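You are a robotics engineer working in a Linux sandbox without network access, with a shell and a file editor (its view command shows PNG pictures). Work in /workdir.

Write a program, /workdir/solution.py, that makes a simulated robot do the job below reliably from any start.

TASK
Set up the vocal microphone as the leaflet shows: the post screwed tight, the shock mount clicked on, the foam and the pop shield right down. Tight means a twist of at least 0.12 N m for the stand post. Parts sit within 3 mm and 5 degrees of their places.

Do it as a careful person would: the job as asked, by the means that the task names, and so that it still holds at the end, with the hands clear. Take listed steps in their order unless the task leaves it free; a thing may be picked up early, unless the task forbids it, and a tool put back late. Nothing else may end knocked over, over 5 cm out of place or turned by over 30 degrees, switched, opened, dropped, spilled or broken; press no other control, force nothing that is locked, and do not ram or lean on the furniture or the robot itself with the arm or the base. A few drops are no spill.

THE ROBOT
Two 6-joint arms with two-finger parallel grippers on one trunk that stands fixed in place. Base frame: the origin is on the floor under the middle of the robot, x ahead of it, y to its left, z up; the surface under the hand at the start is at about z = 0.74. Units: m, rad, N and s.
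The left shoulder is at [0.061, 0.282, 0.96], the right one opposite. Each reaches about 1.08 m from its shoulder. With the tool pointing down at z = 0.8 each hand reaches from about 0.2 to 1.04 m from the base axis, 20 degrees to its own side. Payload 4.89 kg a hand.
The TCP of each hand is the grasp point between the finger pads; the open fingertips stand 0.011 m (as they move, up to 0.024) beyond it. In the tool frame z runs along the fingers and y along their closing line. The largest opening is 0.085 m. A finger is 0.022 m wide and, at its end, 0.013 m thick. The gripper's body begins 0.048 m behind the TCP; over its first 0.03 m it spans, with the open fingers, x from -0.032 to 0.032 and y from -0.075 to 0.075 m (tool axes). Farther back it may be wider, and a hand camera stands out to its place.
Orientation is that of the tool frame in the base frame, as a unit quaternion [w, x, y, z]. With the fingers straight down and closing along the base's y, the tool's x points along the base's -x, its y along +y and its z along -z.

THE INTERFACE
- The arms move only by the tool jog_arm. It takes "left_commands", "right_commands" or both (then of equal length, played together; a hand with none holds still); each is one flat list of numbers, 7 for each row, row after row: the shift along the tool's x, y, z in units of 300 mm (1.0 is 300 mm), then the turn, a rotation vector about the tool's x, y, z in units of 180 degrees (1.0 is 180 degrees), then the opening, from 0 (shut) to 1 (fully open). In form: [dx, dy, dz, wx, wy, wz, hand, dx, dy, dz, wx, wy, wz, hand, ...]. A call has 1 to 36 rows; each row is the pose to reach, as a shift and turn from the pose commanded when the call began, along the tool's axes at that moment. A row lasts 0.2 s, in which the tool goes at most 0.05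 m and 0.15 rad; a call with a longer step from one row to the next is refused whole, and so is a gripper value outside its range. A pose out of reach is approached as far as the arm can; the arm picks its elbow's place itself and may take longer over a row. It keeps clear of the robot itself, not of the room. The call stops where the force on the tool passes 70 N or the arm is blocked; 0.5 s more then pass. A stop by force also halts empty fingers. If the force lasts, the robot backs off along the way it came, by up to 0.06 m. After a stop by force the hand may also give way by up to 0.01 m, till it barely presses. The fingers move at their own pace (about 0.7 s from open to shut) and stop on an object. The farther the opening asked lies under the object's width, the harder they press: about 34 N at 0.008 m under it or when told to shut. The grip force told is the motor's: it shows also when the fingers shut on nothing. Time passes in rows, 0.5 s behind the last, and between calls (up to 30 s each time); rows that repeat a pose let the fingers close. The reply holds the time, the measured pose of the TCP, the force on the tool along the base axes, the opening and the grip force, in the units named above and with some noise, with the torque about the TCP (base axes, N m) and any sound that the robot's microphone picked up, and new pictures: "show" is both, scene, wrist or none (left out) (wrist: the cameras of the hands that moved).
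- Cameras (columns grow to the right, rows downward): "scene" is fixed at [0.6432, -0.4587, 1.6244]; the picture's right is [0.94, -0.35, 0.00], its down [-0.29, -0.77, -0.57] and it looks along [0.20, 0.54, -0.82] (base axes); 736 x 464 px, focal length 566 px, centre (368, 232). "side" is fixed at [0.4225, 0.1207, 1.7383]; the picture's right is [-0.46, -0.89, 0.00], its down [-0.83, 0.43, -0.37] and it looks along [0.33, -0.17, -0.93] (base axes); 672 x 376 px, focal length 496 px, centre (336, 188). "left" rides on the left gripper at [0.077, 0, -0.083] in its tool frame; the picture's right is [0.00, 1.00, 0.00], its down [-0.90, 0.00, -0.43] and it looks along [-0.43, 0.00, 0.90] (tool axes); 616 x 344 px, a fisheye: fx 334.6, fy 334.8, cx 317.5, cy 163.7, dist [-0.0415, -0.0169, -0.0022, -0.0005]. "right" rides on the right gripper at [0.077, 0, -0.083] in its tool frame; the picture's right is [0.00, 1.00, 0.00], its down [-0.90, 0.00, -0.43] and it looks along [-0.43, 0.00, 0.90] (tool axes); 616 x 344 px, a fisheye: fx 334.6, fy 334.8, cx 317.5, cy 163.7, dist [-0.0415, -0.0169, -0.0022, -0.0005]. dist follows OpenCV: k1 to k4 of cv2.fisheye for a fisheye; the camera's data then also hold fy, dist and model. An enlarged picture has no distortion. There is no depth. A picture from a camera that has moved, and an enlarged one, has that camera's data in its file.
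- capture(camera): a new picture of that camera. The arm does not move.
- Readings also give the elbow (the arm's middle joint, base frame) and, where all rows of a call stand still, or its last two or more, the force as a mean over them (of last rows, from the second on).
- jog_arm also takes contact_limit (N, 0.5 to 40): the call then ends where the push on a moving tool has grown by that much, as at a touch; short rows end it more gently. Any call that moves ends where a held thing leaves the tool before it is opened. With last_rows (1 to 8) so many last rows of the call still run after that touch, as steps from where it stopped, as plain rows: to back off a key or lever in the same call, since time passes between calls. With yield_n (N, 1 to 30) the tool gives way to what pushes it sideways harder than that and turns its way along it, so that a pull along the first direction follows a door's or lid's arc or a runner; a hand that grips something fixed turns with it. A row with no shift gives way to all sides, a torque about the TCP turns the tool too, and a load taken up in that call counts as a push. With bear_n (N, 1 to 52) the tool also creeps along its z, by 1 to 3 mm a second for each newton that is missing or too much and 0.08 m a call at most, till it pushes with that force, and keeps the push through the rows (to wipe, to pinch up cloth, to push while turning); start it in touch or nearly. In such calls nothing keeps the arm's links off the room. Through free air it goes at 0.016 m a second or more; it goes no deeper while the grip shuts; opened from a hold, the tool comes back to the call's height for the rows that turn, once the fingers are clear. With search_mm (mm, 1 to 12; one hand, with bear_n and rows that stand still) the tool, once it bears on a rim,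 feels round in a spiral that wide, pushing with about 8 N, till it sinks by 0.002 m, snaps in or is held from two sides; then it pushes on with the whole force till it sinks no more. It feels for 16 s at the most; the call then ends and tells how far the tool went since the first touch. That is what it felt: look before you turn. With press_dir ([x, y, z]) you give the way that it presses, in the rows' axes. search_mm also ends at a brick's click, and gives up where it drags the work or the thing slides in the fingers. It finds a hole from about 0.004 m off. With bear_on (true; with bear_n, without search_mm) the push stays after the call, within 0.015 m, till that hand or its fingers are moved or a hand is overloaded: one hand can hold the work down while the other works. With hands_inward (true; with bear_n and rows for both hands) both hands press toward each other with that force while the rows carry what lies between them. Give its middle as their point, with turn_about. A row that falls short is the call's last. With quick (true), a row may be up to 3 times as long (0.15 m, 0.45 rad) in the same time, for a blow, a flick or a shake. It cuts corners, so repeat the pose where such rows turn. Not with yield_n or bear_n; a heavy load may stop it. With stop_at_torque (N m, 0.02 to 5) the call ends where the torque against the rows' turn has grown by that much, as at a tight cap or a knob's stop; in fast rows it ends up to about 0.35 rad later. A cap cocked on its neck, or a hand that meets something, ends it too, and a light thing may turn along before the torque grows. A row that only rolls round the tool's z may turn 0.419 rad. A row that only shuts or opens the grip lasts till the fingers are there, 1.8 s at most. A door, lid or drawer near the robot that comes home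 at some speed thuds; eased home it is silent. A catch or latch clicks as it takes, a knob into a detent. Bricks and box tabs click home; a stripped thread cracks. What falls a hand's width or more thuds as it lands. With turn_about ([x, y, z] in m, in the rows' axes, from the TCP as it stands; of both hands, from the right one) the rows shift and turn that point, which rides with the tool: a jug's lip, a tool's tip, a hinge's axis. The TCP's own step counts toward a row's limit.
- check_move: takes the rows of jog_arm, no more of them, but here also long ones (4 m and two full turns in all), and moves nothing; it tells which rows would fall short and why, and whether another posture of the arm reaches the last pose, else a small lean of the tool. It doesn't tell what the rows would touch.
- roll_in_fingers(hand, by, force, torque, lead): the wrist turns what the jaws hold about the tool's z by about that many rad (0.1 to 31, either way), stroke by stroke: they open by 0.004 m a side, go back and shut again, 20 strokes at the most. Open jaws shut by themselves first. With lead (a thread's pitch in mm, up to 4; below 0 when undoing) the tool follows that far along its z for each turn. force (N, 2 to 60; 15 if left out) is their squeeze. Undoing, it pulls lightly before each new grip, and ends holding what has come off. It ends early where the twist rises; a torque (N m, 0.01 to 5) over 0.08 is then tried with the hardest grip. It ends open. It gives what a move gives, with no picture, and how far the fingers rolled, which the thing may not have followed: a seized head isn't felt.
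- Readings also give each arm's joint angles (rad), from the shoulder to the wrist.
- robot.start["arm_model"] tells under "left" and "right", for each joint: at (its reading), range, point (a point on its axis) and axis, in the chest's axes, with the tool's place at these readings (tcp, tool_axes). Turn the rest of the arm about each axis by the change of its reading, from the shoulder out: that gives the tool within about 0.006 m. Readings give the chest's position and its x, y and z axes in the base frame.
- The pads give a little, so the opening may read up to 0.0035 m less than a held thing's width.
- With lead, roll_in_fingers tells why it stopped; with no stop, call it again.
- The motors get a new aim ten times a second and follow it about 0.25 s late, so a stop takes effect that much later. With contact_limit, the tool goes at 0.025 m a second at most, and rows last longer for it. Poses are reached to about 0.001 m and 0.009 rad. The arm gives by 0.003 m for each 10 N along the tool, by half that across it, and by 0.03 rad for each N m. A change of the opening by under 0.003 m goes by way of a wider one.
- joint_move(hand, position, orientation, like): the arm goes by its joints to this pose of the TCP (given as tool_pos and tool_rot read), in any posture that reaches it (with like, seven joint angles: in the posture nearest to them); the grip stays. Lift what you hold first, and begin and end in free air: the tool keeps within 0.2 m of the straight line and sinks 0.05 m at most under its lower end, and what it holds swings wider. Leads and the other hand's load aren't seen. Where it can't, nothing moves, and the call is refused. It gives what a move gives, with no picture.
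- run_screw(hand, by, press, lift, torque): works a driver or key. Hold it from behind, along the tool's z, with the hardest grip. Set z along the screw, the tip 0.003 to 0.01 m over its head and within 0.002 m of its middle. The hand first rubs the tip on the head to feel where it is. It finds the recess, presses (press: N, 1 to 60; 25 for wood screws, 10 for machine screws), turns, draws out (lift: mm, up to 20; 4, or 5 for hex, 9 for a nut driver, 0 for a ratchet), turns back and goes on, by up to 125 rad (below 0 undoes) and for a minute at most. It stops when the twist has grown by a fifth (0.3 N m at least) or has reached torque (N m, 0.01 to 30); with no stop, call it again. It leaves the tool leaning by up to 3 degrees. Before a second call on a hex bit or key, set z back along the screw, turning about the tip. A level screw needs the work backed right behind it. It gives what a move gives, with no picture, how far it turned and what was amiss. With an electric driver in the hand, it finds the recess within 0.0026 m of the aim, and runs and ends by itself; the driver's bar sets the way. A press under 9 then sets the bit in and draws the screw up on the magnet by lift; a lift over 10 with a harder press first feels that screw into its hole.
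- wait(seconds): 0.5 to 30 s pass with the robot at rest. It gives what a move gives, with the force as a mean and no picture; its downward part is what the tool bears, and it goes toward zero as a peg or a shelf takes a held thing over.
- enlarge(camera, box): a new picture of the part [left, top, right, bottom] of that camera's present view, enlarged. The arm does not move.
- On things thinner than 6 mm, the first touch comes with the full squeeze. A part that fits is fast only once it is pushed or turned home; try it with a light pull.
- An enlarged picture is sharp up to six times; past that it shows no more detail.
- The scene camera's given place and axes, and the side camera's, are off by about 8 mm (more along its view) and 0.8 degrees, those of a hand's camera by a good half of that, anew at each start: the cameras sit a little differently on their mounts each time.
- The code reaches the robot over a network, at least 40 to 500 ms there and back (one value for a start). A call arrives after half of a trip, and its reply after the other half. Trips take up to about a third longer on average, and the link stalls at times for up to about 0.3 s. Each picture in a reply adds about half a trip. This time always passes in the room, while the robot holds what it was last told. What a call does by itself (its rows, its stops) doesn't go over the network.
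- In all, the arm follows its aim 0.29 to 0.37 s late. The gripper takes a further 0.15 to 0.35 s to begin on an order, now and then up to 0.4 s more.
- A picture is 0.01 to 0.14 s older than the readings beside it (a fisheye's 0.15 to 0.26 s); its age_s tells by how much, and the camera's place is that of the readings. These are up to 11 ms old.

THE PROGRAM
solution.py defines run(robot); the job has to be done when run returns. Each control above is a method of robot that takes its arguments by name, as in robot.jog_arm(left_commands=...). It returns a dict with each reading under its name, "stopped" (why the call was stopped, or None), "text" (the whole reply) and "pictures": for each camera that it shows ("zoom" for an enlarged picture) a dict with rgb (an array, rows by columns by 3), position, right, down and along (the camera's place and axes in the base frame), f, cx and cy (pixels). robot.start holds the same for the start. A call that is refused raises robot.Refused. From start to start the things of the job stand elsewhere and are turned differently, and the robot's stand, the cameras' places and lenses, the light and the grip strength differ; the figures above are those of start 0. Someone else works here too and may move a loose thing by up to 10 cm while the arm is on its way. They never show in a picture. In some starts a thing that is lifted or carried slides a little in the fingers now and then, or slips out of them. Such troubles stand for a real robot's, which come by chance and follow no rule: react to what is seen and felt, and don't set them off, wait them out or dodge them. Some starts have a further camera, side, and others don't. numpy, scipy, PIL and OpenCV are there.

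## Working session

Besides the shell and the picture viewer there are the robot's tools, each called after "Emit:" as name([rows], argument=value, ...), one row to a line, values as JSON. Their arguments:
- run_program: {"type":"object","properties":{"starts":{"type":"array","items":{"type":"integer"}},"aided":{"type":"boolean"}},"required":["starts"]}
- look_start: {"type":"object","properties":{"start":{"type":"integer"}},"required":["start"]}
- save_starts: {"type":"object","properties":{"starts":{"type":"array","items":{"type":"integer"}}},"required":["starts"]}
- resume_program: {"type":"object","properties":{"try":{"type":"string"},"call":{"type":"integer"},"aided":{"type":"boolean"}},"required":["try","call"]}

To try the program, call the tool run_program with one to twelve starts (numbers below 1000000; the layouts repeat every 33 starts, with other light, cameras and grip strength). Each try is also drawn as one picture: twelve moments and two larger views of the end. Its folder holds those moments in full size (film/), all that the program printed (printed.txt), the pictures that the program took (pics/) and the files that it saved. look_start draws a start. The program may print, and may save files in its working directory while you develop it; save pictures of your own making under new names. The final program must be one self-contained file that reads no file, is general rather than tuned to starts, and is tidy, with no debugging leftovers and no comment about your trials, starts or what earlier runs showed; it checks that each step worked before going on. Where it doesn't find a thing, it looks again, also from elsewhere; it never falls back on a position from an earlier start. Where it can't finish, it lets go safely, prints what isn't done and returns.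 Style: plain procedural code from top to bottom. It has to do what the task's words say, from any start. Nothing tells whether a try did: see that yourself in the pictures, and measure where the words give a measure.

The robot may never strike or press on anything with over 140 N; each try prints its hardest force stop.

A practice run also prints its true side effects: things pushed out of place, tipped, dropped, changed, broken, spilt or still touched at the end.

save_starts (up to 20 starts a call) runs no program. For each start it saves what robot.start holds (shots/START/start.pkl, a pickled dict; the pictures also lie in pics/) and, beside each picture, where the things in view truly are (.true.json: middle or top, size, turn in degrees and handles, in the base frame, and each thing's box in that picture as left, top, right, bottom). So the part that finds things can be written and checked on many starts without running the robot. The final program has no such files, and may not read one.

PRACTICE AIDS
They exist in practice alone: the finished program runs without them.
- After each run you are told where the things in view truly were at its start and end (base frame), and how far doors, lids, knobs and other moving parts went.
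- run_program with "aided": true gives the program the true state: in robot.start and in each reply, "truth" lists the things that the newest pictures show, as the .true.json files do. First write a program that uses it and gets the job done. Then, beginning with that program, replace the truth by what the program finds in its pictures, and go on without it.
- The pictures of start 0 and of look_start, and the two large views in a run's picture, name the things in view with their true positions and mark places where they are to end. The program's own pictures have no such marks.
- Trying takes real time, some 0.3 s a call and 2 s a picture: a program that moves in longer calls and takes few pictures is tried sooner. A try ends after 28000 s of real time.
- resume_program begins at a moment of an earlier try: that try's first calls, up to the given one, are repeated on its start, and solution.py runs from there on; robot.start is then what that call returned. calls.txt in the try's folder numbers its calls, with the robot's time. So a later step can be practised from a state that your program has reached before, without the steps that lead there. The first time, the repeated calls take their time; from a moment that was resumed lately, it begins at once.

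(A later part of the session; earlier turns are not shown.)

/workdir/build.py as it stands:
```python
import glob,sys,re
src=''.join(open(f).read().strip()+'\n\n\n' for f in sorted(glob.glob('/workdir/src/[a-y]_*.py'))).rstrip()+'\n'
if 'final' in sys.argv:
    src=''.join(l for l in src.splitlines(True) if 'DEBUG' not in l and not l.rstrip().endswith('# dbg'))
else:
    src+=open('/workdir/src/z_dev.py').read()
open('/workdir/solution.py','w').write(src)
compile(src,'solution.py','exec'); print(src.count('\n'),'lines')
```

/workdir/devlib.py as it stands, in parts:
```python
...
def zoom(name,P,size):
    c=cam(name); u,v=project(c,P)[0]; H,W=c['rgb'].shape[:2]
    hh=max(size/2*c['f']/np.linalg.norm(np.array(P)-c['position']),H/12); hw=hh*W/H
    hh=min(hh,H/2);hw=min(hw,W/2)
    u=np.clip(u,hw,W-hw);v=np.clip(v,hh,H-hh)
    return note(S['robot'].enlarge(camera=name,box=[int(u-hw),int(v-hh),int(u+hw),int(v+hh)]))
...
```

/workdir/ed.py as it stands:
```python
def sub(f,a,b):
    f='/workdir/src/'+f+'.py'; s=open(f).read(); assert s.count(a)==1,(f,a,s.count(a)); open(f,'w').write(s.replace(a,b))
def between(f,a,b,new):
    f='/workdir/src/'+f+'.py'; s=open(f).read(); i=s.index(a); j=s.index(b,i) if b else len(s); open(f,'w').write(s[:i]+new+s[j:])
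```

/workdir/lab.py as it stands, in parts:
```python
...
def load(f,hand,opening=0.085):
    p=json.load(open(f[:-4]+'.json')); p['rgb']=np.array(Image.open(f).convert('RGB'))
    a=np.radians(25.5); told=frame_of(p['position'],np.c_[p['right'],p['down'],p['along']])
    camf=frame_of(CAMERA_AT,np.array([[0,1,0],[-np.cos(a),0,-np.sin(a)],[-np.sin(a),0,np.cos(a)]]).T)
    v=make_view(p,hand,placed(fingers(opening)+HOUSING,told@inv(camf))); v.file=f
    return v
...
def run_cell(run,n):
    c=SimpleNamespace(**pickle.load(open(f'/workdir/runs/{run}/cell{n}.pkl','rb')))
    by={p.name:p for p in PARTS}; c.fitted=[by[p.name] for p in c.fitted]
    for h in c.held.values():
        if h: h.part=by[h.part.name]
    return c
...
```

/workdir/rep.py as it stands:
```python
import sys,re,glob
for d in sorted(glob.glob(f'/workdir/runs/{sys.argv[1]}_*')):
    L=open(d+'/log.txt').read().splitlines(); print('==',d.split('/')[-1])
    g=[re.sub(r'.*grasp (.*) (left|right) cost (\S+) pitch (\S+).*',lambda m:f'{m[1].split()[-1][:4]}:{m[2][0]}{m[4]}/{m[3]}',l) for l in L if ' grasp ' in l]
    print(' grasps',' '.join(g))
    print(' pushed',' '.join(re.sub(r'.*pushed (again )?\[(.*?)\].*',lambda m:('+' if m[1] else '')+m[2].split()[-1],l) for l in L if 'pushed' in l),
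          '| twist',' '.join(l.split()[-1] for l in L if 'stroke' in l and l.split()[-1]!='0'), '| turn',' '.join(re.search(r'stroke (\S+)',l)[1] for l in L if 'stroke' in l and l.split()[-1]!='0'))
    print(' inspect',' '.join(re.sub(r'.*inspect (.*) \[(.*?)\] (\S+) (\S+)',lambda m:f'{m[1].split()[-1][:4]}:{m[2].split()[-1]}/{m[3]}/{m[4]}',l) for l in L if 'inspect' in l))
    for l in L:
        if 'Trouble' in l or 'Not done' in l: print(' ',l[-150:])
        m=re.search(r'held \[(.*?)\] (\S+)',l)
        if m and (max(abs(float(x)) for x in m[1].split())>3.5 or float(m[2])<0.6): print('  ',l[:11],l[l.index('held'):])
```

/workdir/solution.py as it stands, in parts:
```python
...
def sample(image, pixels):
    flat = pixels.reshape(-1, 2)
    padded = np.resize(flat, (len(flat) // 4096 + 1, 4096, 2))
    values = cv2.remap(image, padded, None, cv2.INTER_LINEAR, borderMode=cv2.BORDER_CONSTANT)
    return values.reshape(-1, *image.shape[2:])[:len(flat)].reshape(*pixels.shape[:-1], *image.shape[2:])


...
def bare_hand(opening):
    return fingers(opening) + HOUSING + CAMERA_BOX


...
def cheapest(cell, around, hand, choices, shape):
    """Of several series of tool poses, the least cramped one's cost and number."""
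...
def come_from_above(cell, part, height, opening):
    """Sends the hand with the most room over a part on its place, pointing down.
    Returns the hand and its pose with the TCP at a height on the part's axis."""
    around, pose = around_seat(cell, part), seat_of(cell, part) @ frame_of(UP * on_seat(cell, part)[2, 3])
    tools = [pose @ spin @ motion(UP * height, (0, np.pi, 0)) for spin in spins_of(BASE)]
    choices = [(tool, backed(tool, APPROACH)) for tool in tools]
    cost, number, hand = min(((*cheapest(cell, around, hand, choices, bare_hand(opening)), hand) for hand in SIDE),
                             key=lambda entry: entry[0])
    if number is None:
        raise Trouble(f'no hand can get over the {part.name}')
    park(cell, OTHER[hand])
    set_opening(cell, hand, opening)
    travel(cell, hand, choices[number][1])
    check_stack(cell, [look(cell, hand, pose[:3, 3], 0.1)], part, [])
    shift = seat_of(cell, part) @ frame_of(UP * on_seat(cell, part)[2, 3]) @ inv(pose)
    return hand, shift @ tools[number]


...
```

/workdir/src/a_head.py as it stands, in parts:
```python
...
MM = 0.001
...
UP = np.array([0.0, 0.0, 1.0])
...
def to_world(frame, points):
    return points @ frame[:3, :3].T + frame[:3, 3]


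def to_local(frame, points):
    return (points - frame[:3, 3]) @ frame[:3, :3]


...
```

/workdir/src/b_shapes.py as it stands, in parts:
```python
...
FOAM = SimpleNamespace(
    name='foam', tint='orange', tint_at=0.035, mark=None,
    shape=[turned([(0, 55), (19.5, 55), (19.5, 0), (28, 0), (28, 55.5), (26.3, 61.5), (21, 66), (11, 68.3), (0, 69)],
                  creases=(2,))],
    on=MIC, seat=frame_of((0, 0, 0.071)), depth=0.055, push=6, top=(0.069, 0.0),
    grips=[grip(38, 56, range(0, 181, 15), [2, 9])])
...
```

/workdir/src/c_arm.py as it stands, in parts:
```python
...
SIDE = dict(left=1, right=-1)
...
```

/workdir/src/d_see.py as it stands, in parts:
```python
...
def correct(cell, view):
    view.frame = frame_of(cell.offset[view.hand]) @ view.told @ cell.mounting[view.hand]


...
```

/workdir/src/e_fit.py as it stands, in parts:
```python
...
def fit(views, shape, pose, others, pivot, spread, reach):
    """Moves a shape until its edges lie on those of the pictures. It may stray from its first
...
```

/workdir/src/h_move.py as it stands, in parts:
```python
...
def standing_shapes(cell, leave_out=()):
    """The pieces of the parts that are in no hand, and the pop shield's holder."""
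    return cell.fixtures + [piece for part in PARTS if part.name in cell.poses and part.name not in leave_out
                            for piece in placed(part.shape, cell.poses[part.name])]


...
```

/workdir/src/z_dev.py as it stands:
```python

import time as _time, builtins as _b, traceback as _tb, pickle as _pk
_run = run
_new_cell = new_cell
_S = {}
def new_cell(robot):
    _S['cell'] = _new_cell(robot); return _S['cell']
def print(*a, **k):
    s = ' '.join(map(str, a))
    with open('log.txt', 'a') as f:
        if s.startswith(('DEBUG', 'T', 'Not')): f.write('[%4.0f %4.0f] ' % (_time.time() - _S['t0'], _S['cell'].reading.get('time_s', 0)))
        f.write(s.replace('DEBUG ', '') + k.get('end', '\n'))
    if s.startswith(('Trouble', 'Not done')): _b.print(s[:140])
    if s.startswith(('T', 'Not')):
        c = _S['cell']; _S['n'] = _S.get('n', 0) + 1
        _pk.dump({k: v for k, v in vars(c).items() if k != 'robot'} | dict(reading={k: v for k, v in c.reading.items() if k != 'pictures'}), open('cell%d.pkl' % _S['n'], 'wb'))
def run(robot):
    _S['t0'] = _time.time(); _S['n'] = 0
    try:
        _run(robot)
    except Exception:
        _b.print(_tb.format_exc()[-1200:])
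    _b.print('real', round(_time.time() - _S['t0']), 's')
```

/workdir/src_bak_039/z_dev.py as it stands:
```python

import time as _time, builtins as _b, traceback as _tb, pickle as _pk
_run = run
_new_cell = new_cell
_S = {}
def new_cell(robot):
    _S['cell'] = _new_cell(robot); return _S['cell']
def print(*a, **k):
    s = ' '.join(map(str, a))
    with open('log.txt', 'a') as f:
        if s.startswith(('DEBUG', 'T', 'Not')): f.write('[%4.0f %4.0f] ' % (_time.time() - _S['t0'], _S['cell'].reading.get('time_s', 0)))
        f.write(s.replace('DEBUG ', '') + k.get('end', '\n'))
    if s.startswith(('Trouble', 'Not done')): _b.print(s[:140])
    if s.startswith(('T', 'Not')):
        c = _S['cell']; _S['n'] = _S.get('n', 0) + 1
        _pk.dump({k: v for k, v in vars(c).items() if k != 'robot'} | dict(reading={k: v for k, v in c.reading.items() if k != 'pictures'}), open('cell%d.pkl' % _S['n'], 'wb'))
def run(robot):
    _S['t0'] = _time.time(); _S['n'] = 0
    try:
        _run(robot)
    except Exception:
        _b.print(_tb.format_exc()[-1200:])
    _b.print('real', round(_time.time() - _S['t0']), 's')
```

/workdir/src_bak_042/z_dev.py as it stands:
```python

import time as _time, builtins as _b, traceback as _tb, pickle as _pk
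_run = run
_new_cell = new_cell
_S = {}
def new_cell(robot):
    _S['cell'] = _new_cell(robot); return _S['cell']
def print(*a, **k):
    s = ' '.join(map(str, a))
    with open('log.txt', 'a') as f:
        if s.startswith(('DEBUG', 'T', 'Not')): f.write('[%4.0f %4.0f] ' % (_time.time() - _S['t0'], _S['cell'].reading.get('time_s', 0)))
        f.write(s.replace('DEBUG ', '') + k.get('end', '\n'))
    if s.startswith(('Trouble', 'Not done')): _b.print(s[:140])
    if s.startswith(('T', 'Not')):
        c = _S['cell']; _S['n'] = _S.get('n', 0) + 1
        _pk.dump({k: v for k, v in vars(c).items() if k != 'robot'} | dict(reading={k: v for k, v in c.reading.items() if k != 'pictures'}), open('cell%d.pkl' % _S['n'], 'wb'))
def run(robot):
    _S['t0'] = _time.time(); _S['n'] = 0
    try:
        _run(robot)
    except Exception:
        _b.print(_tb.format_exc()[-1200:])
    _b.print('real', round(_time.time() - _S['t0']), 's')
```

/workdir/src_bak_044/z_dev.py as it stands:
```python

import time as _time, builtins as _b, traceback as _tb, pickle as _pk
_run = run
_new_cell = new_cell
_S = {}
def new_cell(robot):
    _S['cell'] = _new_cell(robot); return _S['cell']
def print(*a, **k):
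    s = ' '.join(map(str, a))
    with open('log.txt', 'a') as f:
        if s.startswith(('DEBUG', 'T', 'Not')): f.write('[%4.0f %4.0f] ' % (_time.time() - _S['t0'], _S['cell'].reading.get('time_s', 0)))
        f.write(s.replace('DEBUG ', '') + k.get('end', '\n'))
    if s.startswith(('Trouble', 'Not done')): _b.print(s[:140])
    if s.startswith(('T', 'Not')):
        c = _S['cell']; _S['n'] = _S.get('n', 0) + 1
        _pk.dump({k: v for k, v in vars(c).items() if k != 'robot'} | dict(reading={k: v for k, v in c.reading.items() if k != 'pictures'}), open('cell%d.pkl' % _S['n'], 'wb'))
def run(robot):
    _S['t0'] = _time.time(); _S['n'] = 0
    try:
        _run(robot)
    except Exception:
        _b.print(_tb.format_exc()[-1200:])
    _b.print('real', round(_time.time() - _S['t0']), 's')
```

```bash
cd /workdir && export OMP_NUM_THREADS=1 && python rep.py 044 | grep -v "grasps\|inspect" ; cat > t.py <<'E'
from lab import *
import os
for d in sorted(glob.glob('runs/04[24]*')):
    run=d[5:]; n=len(glob.glob(d+'/cell*.pkl')); c=run_cell(run,n-1); e=run_cell(run,n)
    B=c.poses['base']; f=lambda P,h: (to_local(B,to_world(P,UP*h))[:2]/MM).round(1)
    out=[f(c.poses['shock mount'],0.026),f(c.poses['microphone'],0.0625),f(c.poses['foam'],0.034)]
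    fs=sorted(glob.glob(d+'/pics/*zoom.png'))[-2:]; V=[]
    for fn,h in zip(fs,SIDE):
        v=load(fn,h); correct(e,v); V.append(v)
    B=e.poses['base']; P=e.poses['foam']
    pose,share,cnt=fit(V,FOAM.shape,P,standing_shapes(e,['foam']),P,[0.003,0.003,0.002,0.02,0.02,0.02],3*MM)
    print(run,'after foam step: mount,mic,foam',*out,'| at end foam',f(pose,0.034),round(share,2),cnt)
E
python t.py
```

```text
== 044_start255
 pushed 5.9 -0.8 0.2 0.2 0.5 | twist 0.183 | turn 21.9
   [ 588  512] held [-1.3  2.4 -3.8] 0.8 256 off [-0.1 -2.3 50.3] 0.6
== 044_start256
 pushed 6.6 0. 0.1 -0.4 0.8 | twist 0.178 | turn 21.7
== 044_start257
 pushed 6.3 -0.4 0. 0.1 0.2 | twist 0.175 | turn 22.6
   [ 595  478] held [ 2.  -5.2 -0.6] 0.76 182 off [ 4.8 -2.7 52.3] 1.2
== 044_start262
 pushed 6. 0.5 0.5 -0.2 0.7 | twist 0.193 | turn 22.6
   [ 673  509] held [-1.6 -1.1 -3.7] 0.78 212 off [-2.7 -0.2 49.2] 0.3
== 044_start265
 pushed 6.6 -0.3 -0. 0.2 0.5 | twist 0.183 | turn 22.5
   [ 272  120] held [ 0.7 -0.1 -3.9] 0.81 70 off [ 1.   0.8 43.1] 0.7
== 044_start267
 pushed 5.8 0.4 -0.1 0.1 0.6 -0. 0.3 | twist 0.18 | turn 23.4
042_start244 after foam step: mount,mic,foam [-0.  -0.1] [-0.   0.8] [0.2 1.6] | at end foam [0.4 1.8] 0.96 138
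042_start245 after foam step: mount,mic,foam [0.2 0. ] [0.5 0.5] [0.1 1. ] | at end foam [0.  0.8] 0.94 185
042_start246 after foam step: mount,mic,foam [-0.1  0.2] [ 0.7 -0.1] [0.  0.1] | at end foam [ 0.2 -0.6] 0.97 97
042_start247 after foam step: mount,mic,foam [-0.1  0.2] [0.2 0.4] [ 0.2 -0.1] | at end foam [ 0.8 -0.7] 0.96 104
042_start248 after foam step: mount,mic,foam [-0.2  0.1] [-0.4  0.1] [-0.2  1.8] | at end foam [0.4 1. ] 0.88 105
042_start249 after foam step: mount,mic,foam [-0.1  0.2] [0.  0.6] [0.5 0.3] | at end foam [1.2 0.6] 0.97 122
044_start255 after foam step: mount,mic,foam [ 0.1 -0.1] [0.8 0.1] [ 1.3 -0.5] | at end foam [ 1.4 -1.1] 0.95 100
044_start256 after foam step: mount,mic,foam [ 0.2 -0.1] [ 0.8 -1.1] [ 1.  -1.2] | at end foam [ 1.4 -1.1] 0.87 187
044_start257 after foam step: mount,mic,foam [-0.  -0.3] [0.6 0.3] [0.7 0.6] | at end foam [0.6 0.1] 0.95 136
044_start262 after foam step: mount,mic,foam [-0.3  0.1] [-0.3 -0.5] [-0.   0.6] | at end foam [0.2 0.8] 0.92 110
044_start265 after foam step: mount,mic,foam [ 0.2 -0.3] [ 0.8 -0.6] [ 1.8 -1.2] | at end foam [ 1.4 -1.1] 0.97 187
044_start267 after foam step: mount,mic,foam [-0.  -0.1] [-0.1  0.4] [-1.2  0.1] | at end foam [ 0.8 -0. ] 0.96 185
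```

```bash
cd /workdir && python build.py final && awk 'length>120{print FILENAME": "FNR": "length}' solution.py; grep -n "DEBUG\|dbg\|print(\|open(\|import " solution.py; python -m pyflakes solution.py 2>&1 | head; python - <<'E'
import ast,collections
src=open('/workdir/solution.py').read(); t=ast.parse(src)
loads=collections.Counter(n.id for n in ast.walk(t) if isinstance(n,ast.Name) and isinstance(n.ctx,ast.Load))
for n in t.body:
    names=[n.name] if isinstance(n,(ast.FunctionDef,ast.ClassDef)) else [x.id for x in ast.walk(n) if isinstance(x,ast.Name) and isinstance(x.ctx,ast.Store)] if isinstance(n,ast.Assign) else [a.asname or a.name for a in n.names] if isinstance(n,(ast.Import,ast.ImportFrom)) else []
    for k in names:
        if not loads[k]: print('unused top',k)
    if isinstance(n,ast.FunctionDef):
        st={x.id for x in ast.walk(n) if isinstance(x,ast.Name) and isinstance(x.ctx,ast.Store)}|{a.arg for a in n.args.args}; ld={x.id for x in ast.walk(n) if isinstance(x,ast.Name) and isinstance(x.ctx,ast.Load)}
        if st-ld-{'_'}: print(n.name,st-ld-{'_'})
E
grep -n "#" solution.py | grep -v -- "-----" | cut -c1-150; grep -n -A3 -B0 '^$' solution.py | awk 'END{}'; python - <<'E'
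import re
s=open('/workdir/solution.py').read(); print('triple blanks',len(re.findall(r'\n\n\n\n',s)),'trailing ws',len(re.findall(r' +\n',s)))
E
```

```text
1756 lines
6:from itertools import combinations, product
7:from types import SimpleNamespace
9:import cv2
10:import numpy as np
11:from numpy.linalg import inv, norm
12:from scipy import ndimage
13:from scipy.spatial import cKDTree
14:from scipy.spatial.distance import cdist
15:from scipy.spatial.transform import Rotation
1730:            print(f'The {part.name} is on.')
1733:            print(f'Trouble: {trouble}')
1749:        print('Not done:', ', '.join(part.name for part in STEPS[len(cell.fitted):]))
1756:        print(f'Trouble while clearing the hands: {trouble}')
python3.13: No module named pyflakes
come_from_above {'cost'}
unused top run
194:    # A face of the outline looks at the eye where slope * cos(angle) exceeds its level.
224:#
225:# tint, tint_at: the kind of surface a part shows, and at what height. mark: a piece that tells its spin.
226:# on, seat: what it goes on, and where. depth: how far it slides to get there. push: the force for that.
227:# top: the height at which fingertips press it home, and their opening.
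295:# No hand goes where the robot's trunk is, or where the amplifier may stand on its right.
487:    # Unknowns: board x, y, yaw; for each hand its offset, camera shift and camera turn; the same for each view.
502:        # How far each unknown moves a view's line of sight at each point, along the normal.
605:# The share of a part's edges that the pictures must confirm to end the search, and to count as found.
749:        # Its shadow draws the fit of a lying part into the ground.
799:            # Where the picture is burnt out, it says little.
807:    # Beside the board stands the synthesiser; behind it stand sheets that lean back.
897:    # A small miss is the arm's own coarseness; a larger one means that its aim lies elsewhere.
962:        # Less room is accepted only close to an end that has less itself.
1001:# For the left hand: where the camera is, what it looks at, and its heading in degrees.
1081:        # A round part looks much the same end over end.
1312:    # Held by its narrow ring, the shield can also hang a little toward either finger.
1447:        # Only the socket shows how the base is turned.
1505:            # It stays upright in its loose socket if the blade slides down the wall toward which it tends to lean.
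1704:        # Its socket is loose: a shield that leans is better set again than pressed.
triple blanks 0 trailing ws 0
```

```bash
cd /workdir && python - <<'E'
from ed import *
sub('k_mate','''    cost, number, hand = min(((*cheapest(cell, around, hand, choices, bare_hand(opening)), hand) for hand in SIDE),
                             key=lambda entry: entry[0])''','''    _, number, hand = min(((*cheapest(cell, around, hand, choices, bare_hand(opening)), hand) for hand in SIDE),
                          key=lambda entry: entry[0])''')
E
python build.py final && cp solution.py final_045.py && cp -r src src_bak_045 && python -c "
import random; random.seed(); s=random.sample(range(2000,999999),18); print(s,[x%33 for x in s])"
```

```text
1756 lines
[473898, 901934, 966180, 84784, 113042, 538557, 6763, 592531, 159587, 885087, 952792, 806519, 42110, 822468, 893937, 899598, 496422, 385537] [18, 11, 6, 7, 17, 30, 31, 16, 32, 27, 16, 32, 2, 9, 0, 18, 3, 31]
```

Emit:
run_program(starts=[473898,901934,966180,84784,113042,538557])

```text
start 473898: the program ran to its end; ended at 551 s after 229 calls; force stops 0; side effects: none; picture: runs/045_start473898/film.png
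truly, at the start (base frame, m): round stand base middle [0.636, 0.094, 0.769], turned 79.0 degrees; vocal microphone middle [0.891, -0.032, 0.814], turned 152.0 degrees; foam windscreen middle [0.887, 0.119, 0.786], turned -143.0 degrees; pop shield middle [0.788, 0.188, 0.864], turned -86.0 degrees; stand post middle [0.671, -0.213, 0.778], turned -51.0 degrees; shock mount middle [0.708, -0.112, 0.778], turned -21.0 degrees; synthesiser tuning knob middle [0.725, -0.337, 0.803], turned to -0.0 degrees (shut -135.0, open 135.0); synthesiser speed knob middle [0.725, -0.409, 0.803], turned to -0.0 degrees (shut -135.0, open 135.0); desk synthesiser middle [0.673, -0.445, 0.769], turned -90.0 degrees; blue patch plug middle [0.826, -0.253, 0.746], turned -90.0 degrees; blue patch plug middle [0.826, -0.287, 0.746], turned -90.0 degrees; synthesiser brightness knob middle [0.725, -0.481, 0.803], turned to -0.0 degrees (shut -135.0, open 135.0); purple patch plug middle [0.826, -0.323, 0.746], turned -90.0 degrees; microphone work board middle [0.74, 0.037, 0.757], turned -86.0 degrees; purple patch plug middle [0.826, -0.357, 0.746], turned -90.0 degrees; yellow patch plug middle [0.826, -0.393, 0.746], turned -90.0 degrees
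truly, at the end (base frame, m): round stand base middle [0.638, 0.095, 0.769], turned 78.0 degrees; vocal microphone middle [0.638, 0.095, 0.92], turned 171.0 degrees; foam windscreen middle [0.638, 0.096, 0.962], turned -150.0 degrees; pop shield middle [0.627, 0.039, 0.88], turned -102.0 degrees; stand post middle [0.638, 0.095, 0.811], turned -151.0 degrees; shock mount middle [0.638, 0.095, 0.859], turned 41.0 degrees
truly, parts that move: synthesiser tuning knob turns from -135 (shut) to 135 (open) degrees: -0 at the start, -0 to -0 on the way, -0 at the end; synthesiser speed knob turns from -135 (shut) to 135 (open) degrees: -0 at the start, -0 to -0 on the way, -0 at the end; synthesiser brightness knob turns from -135 (shut) to 135 (open) degrees: -0 at the start, -0 to -0 on the way, -0 at the end
The post is on.
The shock mount is on.
The microphone is on.
The foam is on.
The pop shield is on.

start 901934: the program ran to its end; ended at 705 s after 267 calls; force stops 0; side effects: none; picture: runs/045_start901934/film.png
truly, at the start (base frame, m): round stand base middle [0.817, -0.013, 0.769], turned -2.0 degrees; vocal microphone middle [0.965, -0.202, 0.797], turned -164.0 degrees; foam windscreen middle [0.778, 0.197, 0.774], turned 15.0 degrees; pop shield middle [0.79, 0.104, 0.864], turned -89.0 degrees; stand post middle [0.69, -0.244, 0.778], turned 30.0 degrees; shock mount middle [0.758, -0.25, 0.766], turned 139.0 degrees; synthesiser tuning knob middle [0.725, -0.387, 0.803], turned to -0.0 degrees (shut -135.0, open 135.0); synthesiser speed knob middle [0.725, -0.459, 0.803], turned to -0.0 degrees (shut -135.0, open 135.0); synthesiser brightness knob middle [0.725, -0.531, 0.803], turned to -0.0 degrees (shut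 -135.0, open 135.0); desk synthesiser middle [0.673, -0.495, 0.769], turned -90.0 degrees; blue patch plug middle [0.826, -0.303, 0.746], turned -90.0 degrees; blue patch plug middle [0.826, -0.337, 0.746], turned -90.0 degrees; purple patch plug middle [0.826, -0.373, 0.746], turned -90.0 degrees; purple patch plug middle [0.826, -0.407, 0.746], turned -90.0 degrees; yellow patch plug middle [0.826, -0.443, 0.746], turned -90.0 degrees; yellow patch plug middle [0.826, -0.477, 0.746], turned -90.0 degrees
truly, at the end (base frame, m): round stand base middle [0.816, -0.014, 0.769], turned -2.0 degrees; vocal microphone middle [0.816, -0.014, 0.92], turned 157.0 degrees; foam windscreen middle [0.817, -0.014, 0.962], turned 68.0 degrees; pop shield middle [0.759, -0.012, 0.88], turned 178.0 degrees; stand post middle [0.816, -0.014, 0.811], turned 35.0 degrees; shock mount middle [0.816, -0.014, 0.859], turned -87.0 degrees
truly, parts that move: synthesiser tuning knob turns from -135 (shut) to 135 (open) degrees: -0 at the start, -0 to -0 on the way, -0 at the end; synthesiser speed knob turns from -135 (shut) to 135 (open) degrees: -0 at the start, -0 to -0 on the way, -0 at the end; synthesiser brightness knob turns from -135 (shut) to 135 (open) degrees: -0 at the start, -0 to -0 on the way, -0 at the end
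The post is on.
The shock mount is on.
Trouble: the right hand falls short of its goal: stopped in row 16 (right hand): the force on the tool changed by as much as was asked; the commanded pose now lies on the row's line, as far along as the tool got
The microphone is on.
The foam is on.
The pop shield is on.

start 966180: the program ran to its end; ended at 736 s after 280 calls; force stops 0; side effects: none; picture: runs/045_start966180/film.png
truly, at the start (base frame, m): round stand base middle [0.689, 0.084, 0.769], turned 12.0 degrees; vocal microphone middle [0.952, -0.041, 0.814], turned 100.0 degrees; foam windscreen middle [0.88, 0.084, 0.786], turned -18.0 degrees; pop shield middle [0.868, 0.181, 0.864], turned -90.0 degrees; stand post middle [0.666, -0.087, 0.79], turned -109.0 degrees; shock mount middle [0.791, -0.128, 0.778], turned 111.0 degrees; synthesiser tuning knob middle [0.775, -0.337, 0.803], turned to -0.0 degrees (shut -135.0, open 135.0); synthesiser speed knob middle [0.775, -0.409, 0.803], turned to -0.0 degrees (shut -135.0, open 135.0); blue patch plug middle [0.876, -0.253, 0.746], turned -90.0 degrees; microphone work board middle [0.809, 0.034, 0.757], turned -90.0 degrees; blue patch plug middle [0.876, -0.287, 0.746], turned -90.0 degrees; desk synthesiser middle [0.723, -0.445, 0.769], turned -90.0 degrees; purple patch plug middle [0.876, -0.323, 0.746], turned -90.0 degrees; synthesiser brightness knob middle [0.775, -0.481, 0.803], turned to -0.0 degrees (shut -135.0, open 135.0); purple patch plug middle [0.876, -0.357, 0.746], turned -90.0 degrees; yellow patch plug middle [0.876, -0.393, 0.746], turned -90.0 degrees
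truly, at the end (base frame, m): round stand base middle [0.691, 0.086, 0.769], turned 12.0 degrees; vocal microphone middle [0.69, 0.086, 0.92], turned 114.0 degrees; foam windscreen middle [0.691, 0.086, 0.962], turned -53.0 degrees; pop shield middle [0.633, 0.074, 0.88], turned -168.0 degrees; stand post middle [0.691, 0.086, 0.811], turned -76.0 degrees; shock mount middle [0.691, 0.086, 0.859], turned 92.0 degrees
truly, parts that move: synthesiser tuning knob turns from -135 (shut) to 135 (open) degrees: -0 at the start, -0 to -0 on the way, -0 at the end; synthesiser speed knob turns from -135 (shut) to 135 (open) degrees: -0 at the start, -0 to -0 on the way, -0 at the end; synthesiser brightness knob turns from -135 (shut) to 135 (open) degrees: -0 at the start, -0 to -0 on the way, -0 at the end
The post is on.
Trouble: the shock mount is no longer where it was
The shock mount is on.
The microphone is on.
The foam is on.
The pop shield is on.

start 84784: the program ran to its end; ended at 687 s after 258 calls; force stops 0; side effects: none; picture: runs/045_start84784/film.png
truly, at the start (base frame, m): round stand base middle [0.632, 0.26, 0.769], turned 171.0 degrees; vocal microphone middle [0.909, 0.065, 0.814], turned 94.0 degrees; foam windscreen middle [0.645, 0.116, 0.786], turned -79.0 degrees; pop shield middle [0.792, 0.302, 0.864], turned -88.0 degrees; stand post middle [0.594, 0.037, 0.79], turned -149.0 degrees; shock mount middle [0.743, -0.043, 0.766], turned -174.0 degrees; synthesiser tuning knob middle [0.725, -0.187, 0.803], turned to -0.0 degrees (shut -135.0, open 135.0); synthesiser speed knob middle [0.725, -0.259, 0.803], turned to -0.0 degrees (shut -135.0, open 135.0); desk synthesiser middle [0.673, -0.295, 0.769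], turned -90.0 degrees; synthesiser brightness knob middle [0.725, -0.331, 0.803], turned to -0.0 degrees (shut -135.0, open 135.0); blue patch plug middle [0.826, -0.103, 0.746], turned -90.0 degrees; blue patch plug middle [0.826, -0.137, 0.746], turned -90.0 degrees; microphone work board middle [0.736, 0.154, 0.757], turned -88.0 degrees; purple patch plug middle [0.826, -0.173, 0.746], turned -90.0 degrees; purple patch plug middle [0.826, -0.207, 0.746], turned -90.0 degrees; red t-shirt middle [0.687, 0.821, 0.774]
truly, at the end (base frame, m): round stand base middle [0.63, 0.261, 0.769], turned 171.0 degrees; vocal microphone middle [0.63, 0.26, 0.92], turned 85.0 degrees; foam windscreen middle [0.629, 0.26, 0.962], turned -88.0 degrees; pop shield middle [0.686, 0.252, 0.88], turned -9.0 degrees; stand post middle [0.63, 0.261, 0.811], turned -166.0 degrees; shock mount middle [0.63, 0.261, 0.859], turned 110.0 degrees
truly, parts that move: synthesiser tuning knob turns from -135 (shut) to 135 (open) degrees: -0 at the start, -0 to -0 on the way, -0 at the end; synthesiser speed knob turns from -135 (shut) to 135 (open) degrees: -0 at the start, -0 to -0 on the way, -0 at the end; synthesiser brightness knob turns from -135 (shut) to 135 (open) degrees: -0 at the start, -0 to -0 on the way, -0 at the end; synthesiser loudness knob turns from -135 (shut) to 135 (open) degrees: -0 at the start, -0 to -0 on the way, -0 at the end
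The post is on.
Trouble: the fingers did not close well on the shock mount
The shock mount is on.
The microphone is on.
The foam is on.
The pop shield is on.

start 113042: the program ran to its end; ended at 707 s after 264 calls; force stops 0; side effects: none; picture: runs/045_start113042/film.png
truly, at the start (base frame, m): round stand base middle [0.709, 0.054, 0.769], turned 95.0 degrees; vocal microphone middle [0.883, -0.028, 0.814], turned 6.0 degrees; foam windscreen middle [0.893, 0.113, 0.786], turned 35.0 degrees; pop shield middle [0.8, 0.202, 0.864], turned -90.0 degrees; stand post middle [0.619, -0.161, 0.778], turned 165.0 degrees; shock mount middle [0.69, -0.145, 0.766], turned 125.0 degrees; synthesiser tuning knob middle [0.725, -0.287, 0.803], turned to -0.0 degrees (shut -135.0, open 135.0); synthesiser speed knob middle [0.725, -0.359, 0.803], turned to -0.0 degrees (shut -135.0, open 135.0); microphone work board middle [0.74, 0.055, 0.757], turned -90.0 degrees; desk synthesiser middle [0.673, -0.395, 0.769], turned -90.0 degrees; synthesiser brightness knob middle [0.725, -0.431, 0.803], turned to -0.0 degrees (shut -135.0, open 135.0)
truly, at the end (base frame, m): round stand base middle [0.709, 0.054, 0.769], turned 95.0 degrees; vocal microphone middle [0.708, 0.055, 0.92], turned 11.0 degrees; foam windscreen middle [0.708, 0.055, 0.962], turned -6.0 degrees; pop shield middle [0.713, -0.002, 0.88], turned -84.0 degrees; stand post middle [0.709, 0.054, 0.811], turned 112.0 degrees; shock mount middle [0.709, 0.054, 0.859], turned 146.0 degrees
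truly, parts that move: synthesiser tuning knob turns from -135 (shut) to 135 (open) degrees: -0 at the start, -0 to -0 on the way, -0 at the end; synthesiser speed knob turns from -135 (shut) to 135 (open) degrees: -0 at the start, -0 to -0 on the way, -0 at the end; synthesiser brightness knob turns from -135 (shut) to 135 (open) degrees: -0 at the start, -0 to -0 on the way, -0 at the end
The post is on.
The shock mount is on.
The microphone is on.
The foam is on.
The pop shield is on.

start 538557: the program ran to its end; ended at 748 s after 286 calls; force stops 0; side effects: none; picture: runs/045_start538557/film.png
truly, at the start (base frame, m): round stand base middle [0.647, 0.173, 0.769], turned 173.0 degrees; vocal microphone middle [0.908, -0.03, 0.814], turned -80.0 degrees; foam windscreen middle [0.765, -0.121, 0.774], turned 85.0 degrees; pop shield middle [0.804, 0.274, 0.864], turned -88.0 degrees; stand post middle [0.673, 0.0, 0.79], turned 102.0 degrees; shock mount middle [0.768, -0.002, 0.778], turned 23.0 degrees; synthesiser tuning knob middle [0.725, -0.237, 0.803], turned to -0.0 degrees (shut -135.0, open 135.0); synthesiser speed knob middle [0.725, -0.309, 0.803], turned to -0.0 degrees (shut -135.0, open 135.0); synthesiser brightness knob middle [0.725, -0.381, 0.803], turned to -0.0 degrees (shut -135.0, open 135.0); desk synthesiser middle [0.673, -0.345, 0.769], turned -90.0 degrees; synthesiser loudness knob middle [0.725, -0.453, 0.803], turned to -0.0 degrees (shut -135.0, open 135.0); purple patch plug middle [0.826, -0.257, 0.746], turned -90.0 degrees; yellow patch plug middle [0.826, -0.293, 0.746], turned -90.0 degrees; purple patch plug middle [0.826, -0.223, 0.746], turned -90.0 degrees; yellow patch plug middle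 [0.826, -0.327, 0.746], turned -90.0 degrees; blue patch plug middle [0.826, -0.187, 0.746], turned -90.0 degrees
truly, at the end (base frame, m): round stand base middle [0.646, 0.172, 0.769], turned 173.0 degrees; vocal microphone middle [0.647, 0.172, 0.92], turned -56.0 degrees; foam windscreen middle [0.646, 0.173, 0.962], turned -165.0 degrees; pop shield middle [0.705, 0.165, 0.88], turned -6.0 degrees; stand post middle [0.646, 0.172, 0.811], turned 88.0 degrees; shock mount middle [0.646, 0.172, 0.859], turned 75.0 degrees; microphone work board middle [0.749, 0.125, 0.757], turned -88.0 degrees; synthesiser tuning knob middle [0.725, -0.237, 0.803], turned to -0.0 degrees (shut -135.0, open 135.0); blue patch plug middle [0.826, -0.153, 0.746], turned -90.0 degrees; blue patch plug middle [0.826, -0.187, 0.746], turned -90.0 degrees; purple patch plug middle [0.826, -0.223, 0.746], turned -90.0 degrees; synthesiser speed knob middle [0.725, -0.309, 0.803], turned to -0.0 degrees (shut -135.0, open 135.0); purple patch plug middle [0.826, -0.257, 0.746], turned -90.0 degrees; blue patch lead middle [0.954, -0.17, 0.743]; yellow patch plug middle [0.826, -0.293, 0.746], turned -90.0 degrees
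truly, parts that move: synthesiser tuning knob turns from -135 (shut) to 135 (open) degrees: -0 at the start, -0 to -0 on the way, -0 at the end; synthesiser speed knob turns from -135 (shut) to 135 (open) degrees: -0 at the start, -0 to -0 on the way, -0 at the end; synthesiser brightness knob turns from -135 (shut) to 135 (open) degrees: -0 at the start, -0 to -0 on the way, -0 at the end; synthesiser loudness knob turns from -135 (shut) to 135 (open) degrees: -0 at the start, -0 to -0 on the way, -0 at the end
The post is on.
Trouble: the shock mount is no longer where it was
The shock mount is on.
The microphone is on.
The foam is on.
The pop shield is on.
Trouble while clearing the hands: the left arm has no free way
```

```bash
cd /workdir && ls runs | tail -15 && ls runs/045_start538557 && cat runs/045_start538557/printed.txt && tail -40 runs/045_start538557/calls.txt
```

```text
043_start266
043_start270
043_start272
044_start255
044_start256
044_start257
044_start262
044_start265
044_start267
045_start113042
045_start473898
045_start538557
045_start84784
045_start901934
045_start966180
calls.txt
film
film.png
pics
printed.txt
solution.py
The post is on.
Trouble: the shock mount is no longer where it was
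The shock mount is on.
The microphone is on.
The foam is on.
The pop shield is on.
Trouble while clearing the hands: the left arm has no free way
247 638.2 s enlarge
248 643.0 s jog_arm
249 646.8 s jog_arm
250 648.3 s jog_arm
251 650.0 s jog_arm
252 652.2 s jog_arm
253 653.5 s jog_arm
254 655.6 s jog_arm
255 655.8 s enlarge
256 656.3 s enlarge
257 667.7 s jog_arm
258 669.6 s jog_arm
259 677.4 s jog_arm
260 677.6 s enlarge
261 682.2 s jog_arm
262 683.7 s jog_arm
263 685.3 s jog_arm
264 687.4 s jog_arm
265 697.7 s jog_arm
266 699.4 s jog_arm
267 700.6 s jog_arm
268 709.8 s jog_arm
269 709.9 s enlarge
270 710.5 s enlarge
271 716.1 s jog_arm
272 716.3 s enlarge
273 716.8 s enlarge
274 720.6 s jog_arm
275 724.3 s jog_arm
276 725.9 s jog_arm
277 727.4 s jog_arm
278 729.6 s jog_arm
279 730.9 s jog_arm
280 733.1 s jog_arm
281 733.3 s enlarge
282 733.7 s enlarge
283 736.8 s jog_arm
284 739.2 s jog_arm
285 746.1 s jog_arm
286 748.0 s jog_arm
```

```bash
cd /workdir && cat src/h_move.py && cat src/m_run.py
```

```text
# ---------------------------------------------------------------- what stands where

def holder_of(cell, part):
    return next((hand for hand in SIDE if cell.held[hand] and cell.held[hand].part is part), None)


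def standing_shapes(cell, leave_out=()):
    """The pieces of the parts that are in no hand, and the pop shield's holder."""
    return cell.fixtures + [piece for part in PARTS if part.name in cell.poses and part.name not in leave_out
                            for piece in placed(part.shape, cell.poses[part.name])]


def tool_of(cell, hand):
    w, x, y, z = cell.reading[f'{hand}_tool_rot']
    return frame_of(cell.offset[hand] + cell.reading[f'{hand}_tool_pos'], Rotation.from_quat([x, y, z, w]).as_matrix())


def aim_of(cell, hand):
    """Where the tool was last sent; it stands up to a millimetre and half a degree off that."""
    return frame_of(cell.offset[hand]) @ cell.aim[hand]


def bare_hand(opening):
    return fingers(opening) + HOUSING + CAMERA_BOX


def hand_shape(cell, hand):
    """The gripper and what it holds, in the tool frame."""
    held = cell.held[hand]
    return bare_hand(cell.reading[f'{hand}_opening']) + (placed(held.part.shape, held.pose) if held else [])


def surroundings(cell, hand=None, leave_out=()):
    """What an arm has to keep off; the other arm counts only where the hand is named."""
    points, balls = [cell.clutter, surface_points(standing_shapes(cell, leave_out))], np.zeros((1, 3))
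    if hand:
        tool = tool_of(cell, OTHER[hand])
        points.append(surface_points(placed(hand_shape(cell, OTHER[hand]), tool), 0.012))
        balls = arm_balls(arm_chain(OTHER[hand], joints_for(OTHER[hand], tool))[1])
    return SimpleNamespace(tree=cKDTree(np.concatenate(points)), balls=balls)


def clearance(cell, around, hand, tool, shape):
    """How far the arm, with this shape at its end, stays from the things around and from the ground."""
    joints = joints_for(hand, tool)
    if joint_margin(joints) < 0:
        return np.array([-1.0, -1.0])
    balls, pieces = arm_balls(arm_chain(hand, joints)[1]), placed(shape, tool)
    gaps = [around.tree.query(balls, distance_upper_bound=0.2)[0].min() - 0.07, cdist(balls, around.balls).min() - 0.14,
            distance_to(pieces, around.balls).min() - 0.07, 0.05]
    for piece in pieces:
        near = around.tree.query_ball_point(to_world(piece.frame, piece.middle), norm(piece.half) + 0.05)
        if near:
            gaps.append(distance_to([piece], around.tree.data[near]).min())
    corners = corners_of(pieces)
    gaps.append(distance_to(KEEP_OUT, corners).min())
    return np.array([min(gaps), min((corners[:, 2] - ground_at(cell, corners)).min(), balls[:, 2].min() - 0.81)])


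# ---------------------------------------------------------------- moving

def jog(cell, hand, tools, **options):
    """Plays tool poses as rows, and makes sure that the hand still holds what it held."""
    back = inv(aim_of(cell, hand))
    rows = [np.r_[(back @ tool)[:3, 3] / 0.3, turn_of(back @ tool) / np.pi, cell.opening[hand] / FULL_OPENING]
            for tool in tools]
    reply = cell.robot.jog_arm(**{f'{hand}_commands': np.concatenate(rows).tolist()}, **options)
    cell.reading.update(reply)
    error = inv(tools[-1]) @ tool_of(cell, hand)
    # A small miss is the arm's own coarseness; a larger one means that its aim lies elsewhere.
    shift, turn = (miss if norm(miss) > coarseness else miss / 4
                   for miss, coarseness in ((error[:3, 3], 1.2 * MM), (turn_of(error), 0.009)))
    cell.aim[hand] = frame_of(-cell.offset[hand]) @ tools[-1] @ motion(shift, turn)
    for side, held in cell.held.items():
        if held and cell.reading[f'{side}_opening'] < held.width / 2:
            cell.held[side] = None
            raise Trouble(f'the {held.part.name} has slipped out of the fingers')
    return reply


def follow(cell, hand, tools, rest=2, **options):
    """Plays any number of tool poses; each call ends with some rows in which the arm comes to rest."""
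    for first in range(0, len(tools), 34):
        rows = tools[first:first + 34]
        reply = jog(cell, hand, rows + rows[-1:] * rest, **options)
        if reply['stopped']:
            break
    return reply


def slide(cell, hand, goal, step=0.03, **options):
    """Moves the tool along a straight line."""
    start = aim_of(cell, hand)
    shift, turn = to_local(start, goal[:3, 3]), turn_of(inv(start) @ goal)
    count = int(max(norm(shift) / step, norm(turn) / 0.1)) + 1
    return follow(cell, hand, [start @ motion(shift * k / count, turn * k / count) for k in range(1, count + 1)],
                  **options)


def approach(cell, hand, goal):
    """Slides slowly to a pose close to things, and stops at the first touch."""
    stopped = slide(cell, hand, goal, step=5 * MM, contact_limit=4)['stopped']
    print('   reach', ((tool_of(cell, hand) - goal)[:3, 3] / MM).round(1), (turn_of(inv(goal) @ tool_of(cell, hand)) / MM).round(0))  # dbg
    if not stopped and apart(tool_of(cell, hand), goal) > 1.2 * MM:
        stopped = slide(cell, hand, goal)['stopped']
        print('   reach2', ((tool_of(cell, hand) - goal)[:3, 3] / MM).round(1))  # dbg
    if stopped or apart(tool_of(cell, hand), goal) > 3 * MM:
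        raise Trouble(f'the {hand} hand falls short of its goal: {stopped}')


def set_opening(cell, hand, opening):
    cell.opening[hand] = min(opening, FULL_OPENING)
    jog(cell, hand, [aim_of(cell, hand)] * 2)


def joint_path(hand, stops):
    """Tool poses, a row apart, on the way through some sets of joint angles."""
    tools = []
    for start, end in zip(stops, stops[1:]):
        probes = [arm_chain(hand, joints)[0] for joints in np.linspace(start, end, 9)]
        pace = max(max(apart(a, b) / 0.04, angle_between(a, b) / 0.125) for a, b in zip(probes, probes[1:]))
        tools += [arm_chain(hand, joints)[0] for joints in np.linspace(start, end, int(8 * pace) + 2)[1:]]
    return tools


def parking_pose(hand):
    return motion((0.42, 0.48 * SIDE[hand], 1.15), (0, np.pi, 0))


def plan_path(cell, hand, goal):
    """A free way to the goal, or None: straight, over the top, by the parking pose or by a random detour."""
    around, shape, start = surroundings(cell, hand), hand_shape(cell, hand), tool_of(cell, hand)
    ends = [joints_for(hand, tool) for tool in (start, goal)]
    room = np.array([clearance(cell, around, hand, tool, shape).min() for tool in (start, goal)])

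    def roomy(tool):
        # Less room is accepted only close to an end that has less itself.
        away = np.array([apart(end, tool) + 0.1 * angle_between(end, tool) for end in (start, goal)])
        return clearance(cell, around, hand, tool, shape).min() > min(0.03, *(room + away / 8 - 3 * MM))

    steps = [(0, 0), (0, 0.06), (0, 0.13), (0.08, 0.08), (0, 0.22), (0.1, 0.2)]
    overs = [[joints_for(hand, raised(backed(end, back), rise)) for end, (back, rise) in zip((start, goal), pair)]
             for pair in sorted(product(steps, repeat=2), key=np.sum)[1:]]
    detours = [[]] + overs + [[first, joints_for(hand, parking_pose(hand)), last] for first, last in overs]
    for size in np.linspace(0.1, 0.5, 120):
        detours.append([end + (cell.rng.normal(size=6) * [0.7, 0.7, 1, 1, 1, 1.5] - [0, 0.7, 0, 0, 0, 0]) * size
                        for end in ends])
    for detour in detours:
        if all(joint_margin(joints) > 0 and roomy(arm_chain(hand, joints)[0]) for joints in detour):
            tools = joint_path(hand, [ends[0], *detour, ends[1]])
            if all(map(roomy, tools[2::4] + tools[::4] + tools[1::2])):
                return tools
    return None


def travel(cell, hand, goal, path=None):
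    path = path or plan_path(cell, hand, goal)
    if path is None:
        raise Trouble(f'the {hand} arm has no free way')
    reply = follow(cell, hand, path)
    if reply['stopped'] or apart(tool_of(cell, hand), goal) > 0.015:
        raise Trouble(f'the {hand} arm did not arrive: {reply["stopped"]}')


def park(cell, hand):
    """Takes a hand out of the way; the other one goes first where it leaves no way free."""
    if apart(tool_of(cell, hand), parking_pose(hand)) > 0.02:
        path = plan_path(cell, hand, parking_pose(hand))
        if path is None:
            travel(cell, OTHER[hand], parking_pose(OTHER[hand]))
        travel(cell, hand, parking_pose(hand), path)

# ---------------------------------------------------------------- the job

def new_cell(robot):
    """All that the program knows of the robot and the table."""
    cell = SimpleNamespace(
        robot=robot, reading=dict(robot.start), rng=np.random.default_rng(0), calibrated=False, mapped=False,
        doubt=0.0, false_leads=0, aim={},
        offset={hand: np.zeros(3) for hand in SIDE}, mounting={hand: np.eye(4) for hand in SIDE}, lens={},
        opening={hand: FULL_OPENING for hand in SIDE}, held={hand: None for hand in SIDE},
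        board=frame_of(np.r_[(WORK_LOW + WORK_HIGH) / 2, BOARD_TOP]), clutter=np.zeros((0, 3)), fixtures=[],
        poses={}, missing=set(), fitted=[], resettings=6)
    for hand in SIDE:
        cell.aim[hand] = tool_of(cell, hand)
        view = make_view(robot.start['pictures'][hand], hand, [])
        cell.lens[hand] = SimpleNamespace(frame=inv(tool_of(cell, hand)) @ view.told, focal=view.focal,
                                          centre=view.centre, size=np.array(view.rgb.shape[1::-1]))
    return cell


def draw_back(cell):
    """Takes both hands out of the work, letting go of anything that they do not carry."""
    for hand in sorted(SIDE, key=lambda side: bool(cell.held[side])):
        tool = tool_of(cell, hand)
        if cell.held[hand] and tool[2, 3] < 1.1:
            slide(cell, hand, raised(tool, 0.04), step=0.01)
        elif not cell.held[hand] and cell.opening[hand] < FULL_OPENING and apart(tool, parking_pose(hand)) > 0.02:
            let_go(cell, hand)
    for hand in sorted(SIDE, key=lambda side: cell.opening[side] < FULL_OPENING):
        park(cell, hand)


def put_on(cell, part):
    """Fetches a part, slides it on, lets go and looks at it; tells whether a click was heard."""
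    hand = holder_of(cell, part) or pick_up(cell, part)
    if seating_for(cell, hand) is None:
        handover = choose_handover(cell, hand)
        if handover is None:
            set_down(cell, hand)
            raise Trouble(f'the {part.name} has to be picked up in another way')
        hand_over(cell, hand, *handover)
        hand = OTHER[hand]
    clicked = insert(cell, hand, part)
    if part is POST:
        start_thread(cell, hand)
    let_go(cell, hand)
    inspect(cell, hand, part)
    return clicked


def sits_within(cell, part, gap, lean):
    pose = on_seat(cell, part)
    return pose[2, 3] < gap and tilt_of(pose) < lean


def fit_part(cell, part):
    """One go at a step, from wherever it stands; ends with the part checked on its seat."""
    clicked = False
    if holder_of(cell, part) or not has_entered(cell, part):
        clicked = put_on(cell, part)
    if part is POST:
        inspect(cell, screw_down(cell), part)
    elif part is SHIELD:
        # Its socket is loose: a shield that leans is better set again than pressed.
        while cell.resettings and not sits_within(cell, part, 1.5 * MM, 1.2 * DEGREE):
            cell.resettings -= 1
            put_on(cell, part)
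    elif not sits_within(cell, part, 1.5 * MM, 5 * DEGREE) or (part is MOUNT and not clicked):
        inspect(cell, press_home(cell, part), part)
    if not sits_within(cell, part, 2 * MM, 4.5 * DEGREE):
        raise Trouble(f'the {part.name} is not right down')


def complete_step(cell):
    """Tries the next step several times, looking around anew after each trouble; tells whether it is done."""
    vain_searches = 0
    for attempt in range(9):
        part = STEPS[len(cell.fitted)]
        try:
            if attempt:
                draw_back(cell)
            for hand, held in cell.held.items():
                if held and (held.part is not part or attempt in (3, 6)):
                    set_down(cell, hand)
            if attempt or not cell.calibrated or part.name in cell.missing:
                look_around(cell, part)
            cell.doubt = 0.7 * max(attempt - 1, 0)
            fit_part(cell, part)
            cell.fitted.append(part)
            print(f'The {part.name} is on.')
            return True
        except (Trouble, cell.robot.Refused) as trouble:
            print(f'Trouble: {trouble}')
            vain_searches += part.name in cell.missing
            if vain_searches == 3:
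                break
    return False


def run(robot):
    cell = new_cell(robot)
    for hand in SIDE:
        tool = tool_of(cell, hand)
        slide(cell, hand, raised(tool, max(1.1 - tool[2, 3], 0)))
    for _ in range(2 * len(STEPS)):
        if len(cell.fitted) == len(STEPS) or not complete_step(cell):
            break
    if len(cell.fitted) < len(STEPS):
        print('Not done:', ', '.join(part.name for part in STEPS[len(cell.fitted):]))
    try:
        for hand in SIDE:
            if cell.held[hand]:
                set_down(cell, hand)
        draw_back(cell)
    except (Trouble, robot.Refused) as trouble:
        print(f'Trouble while clearing the hands: {trouble}')
```

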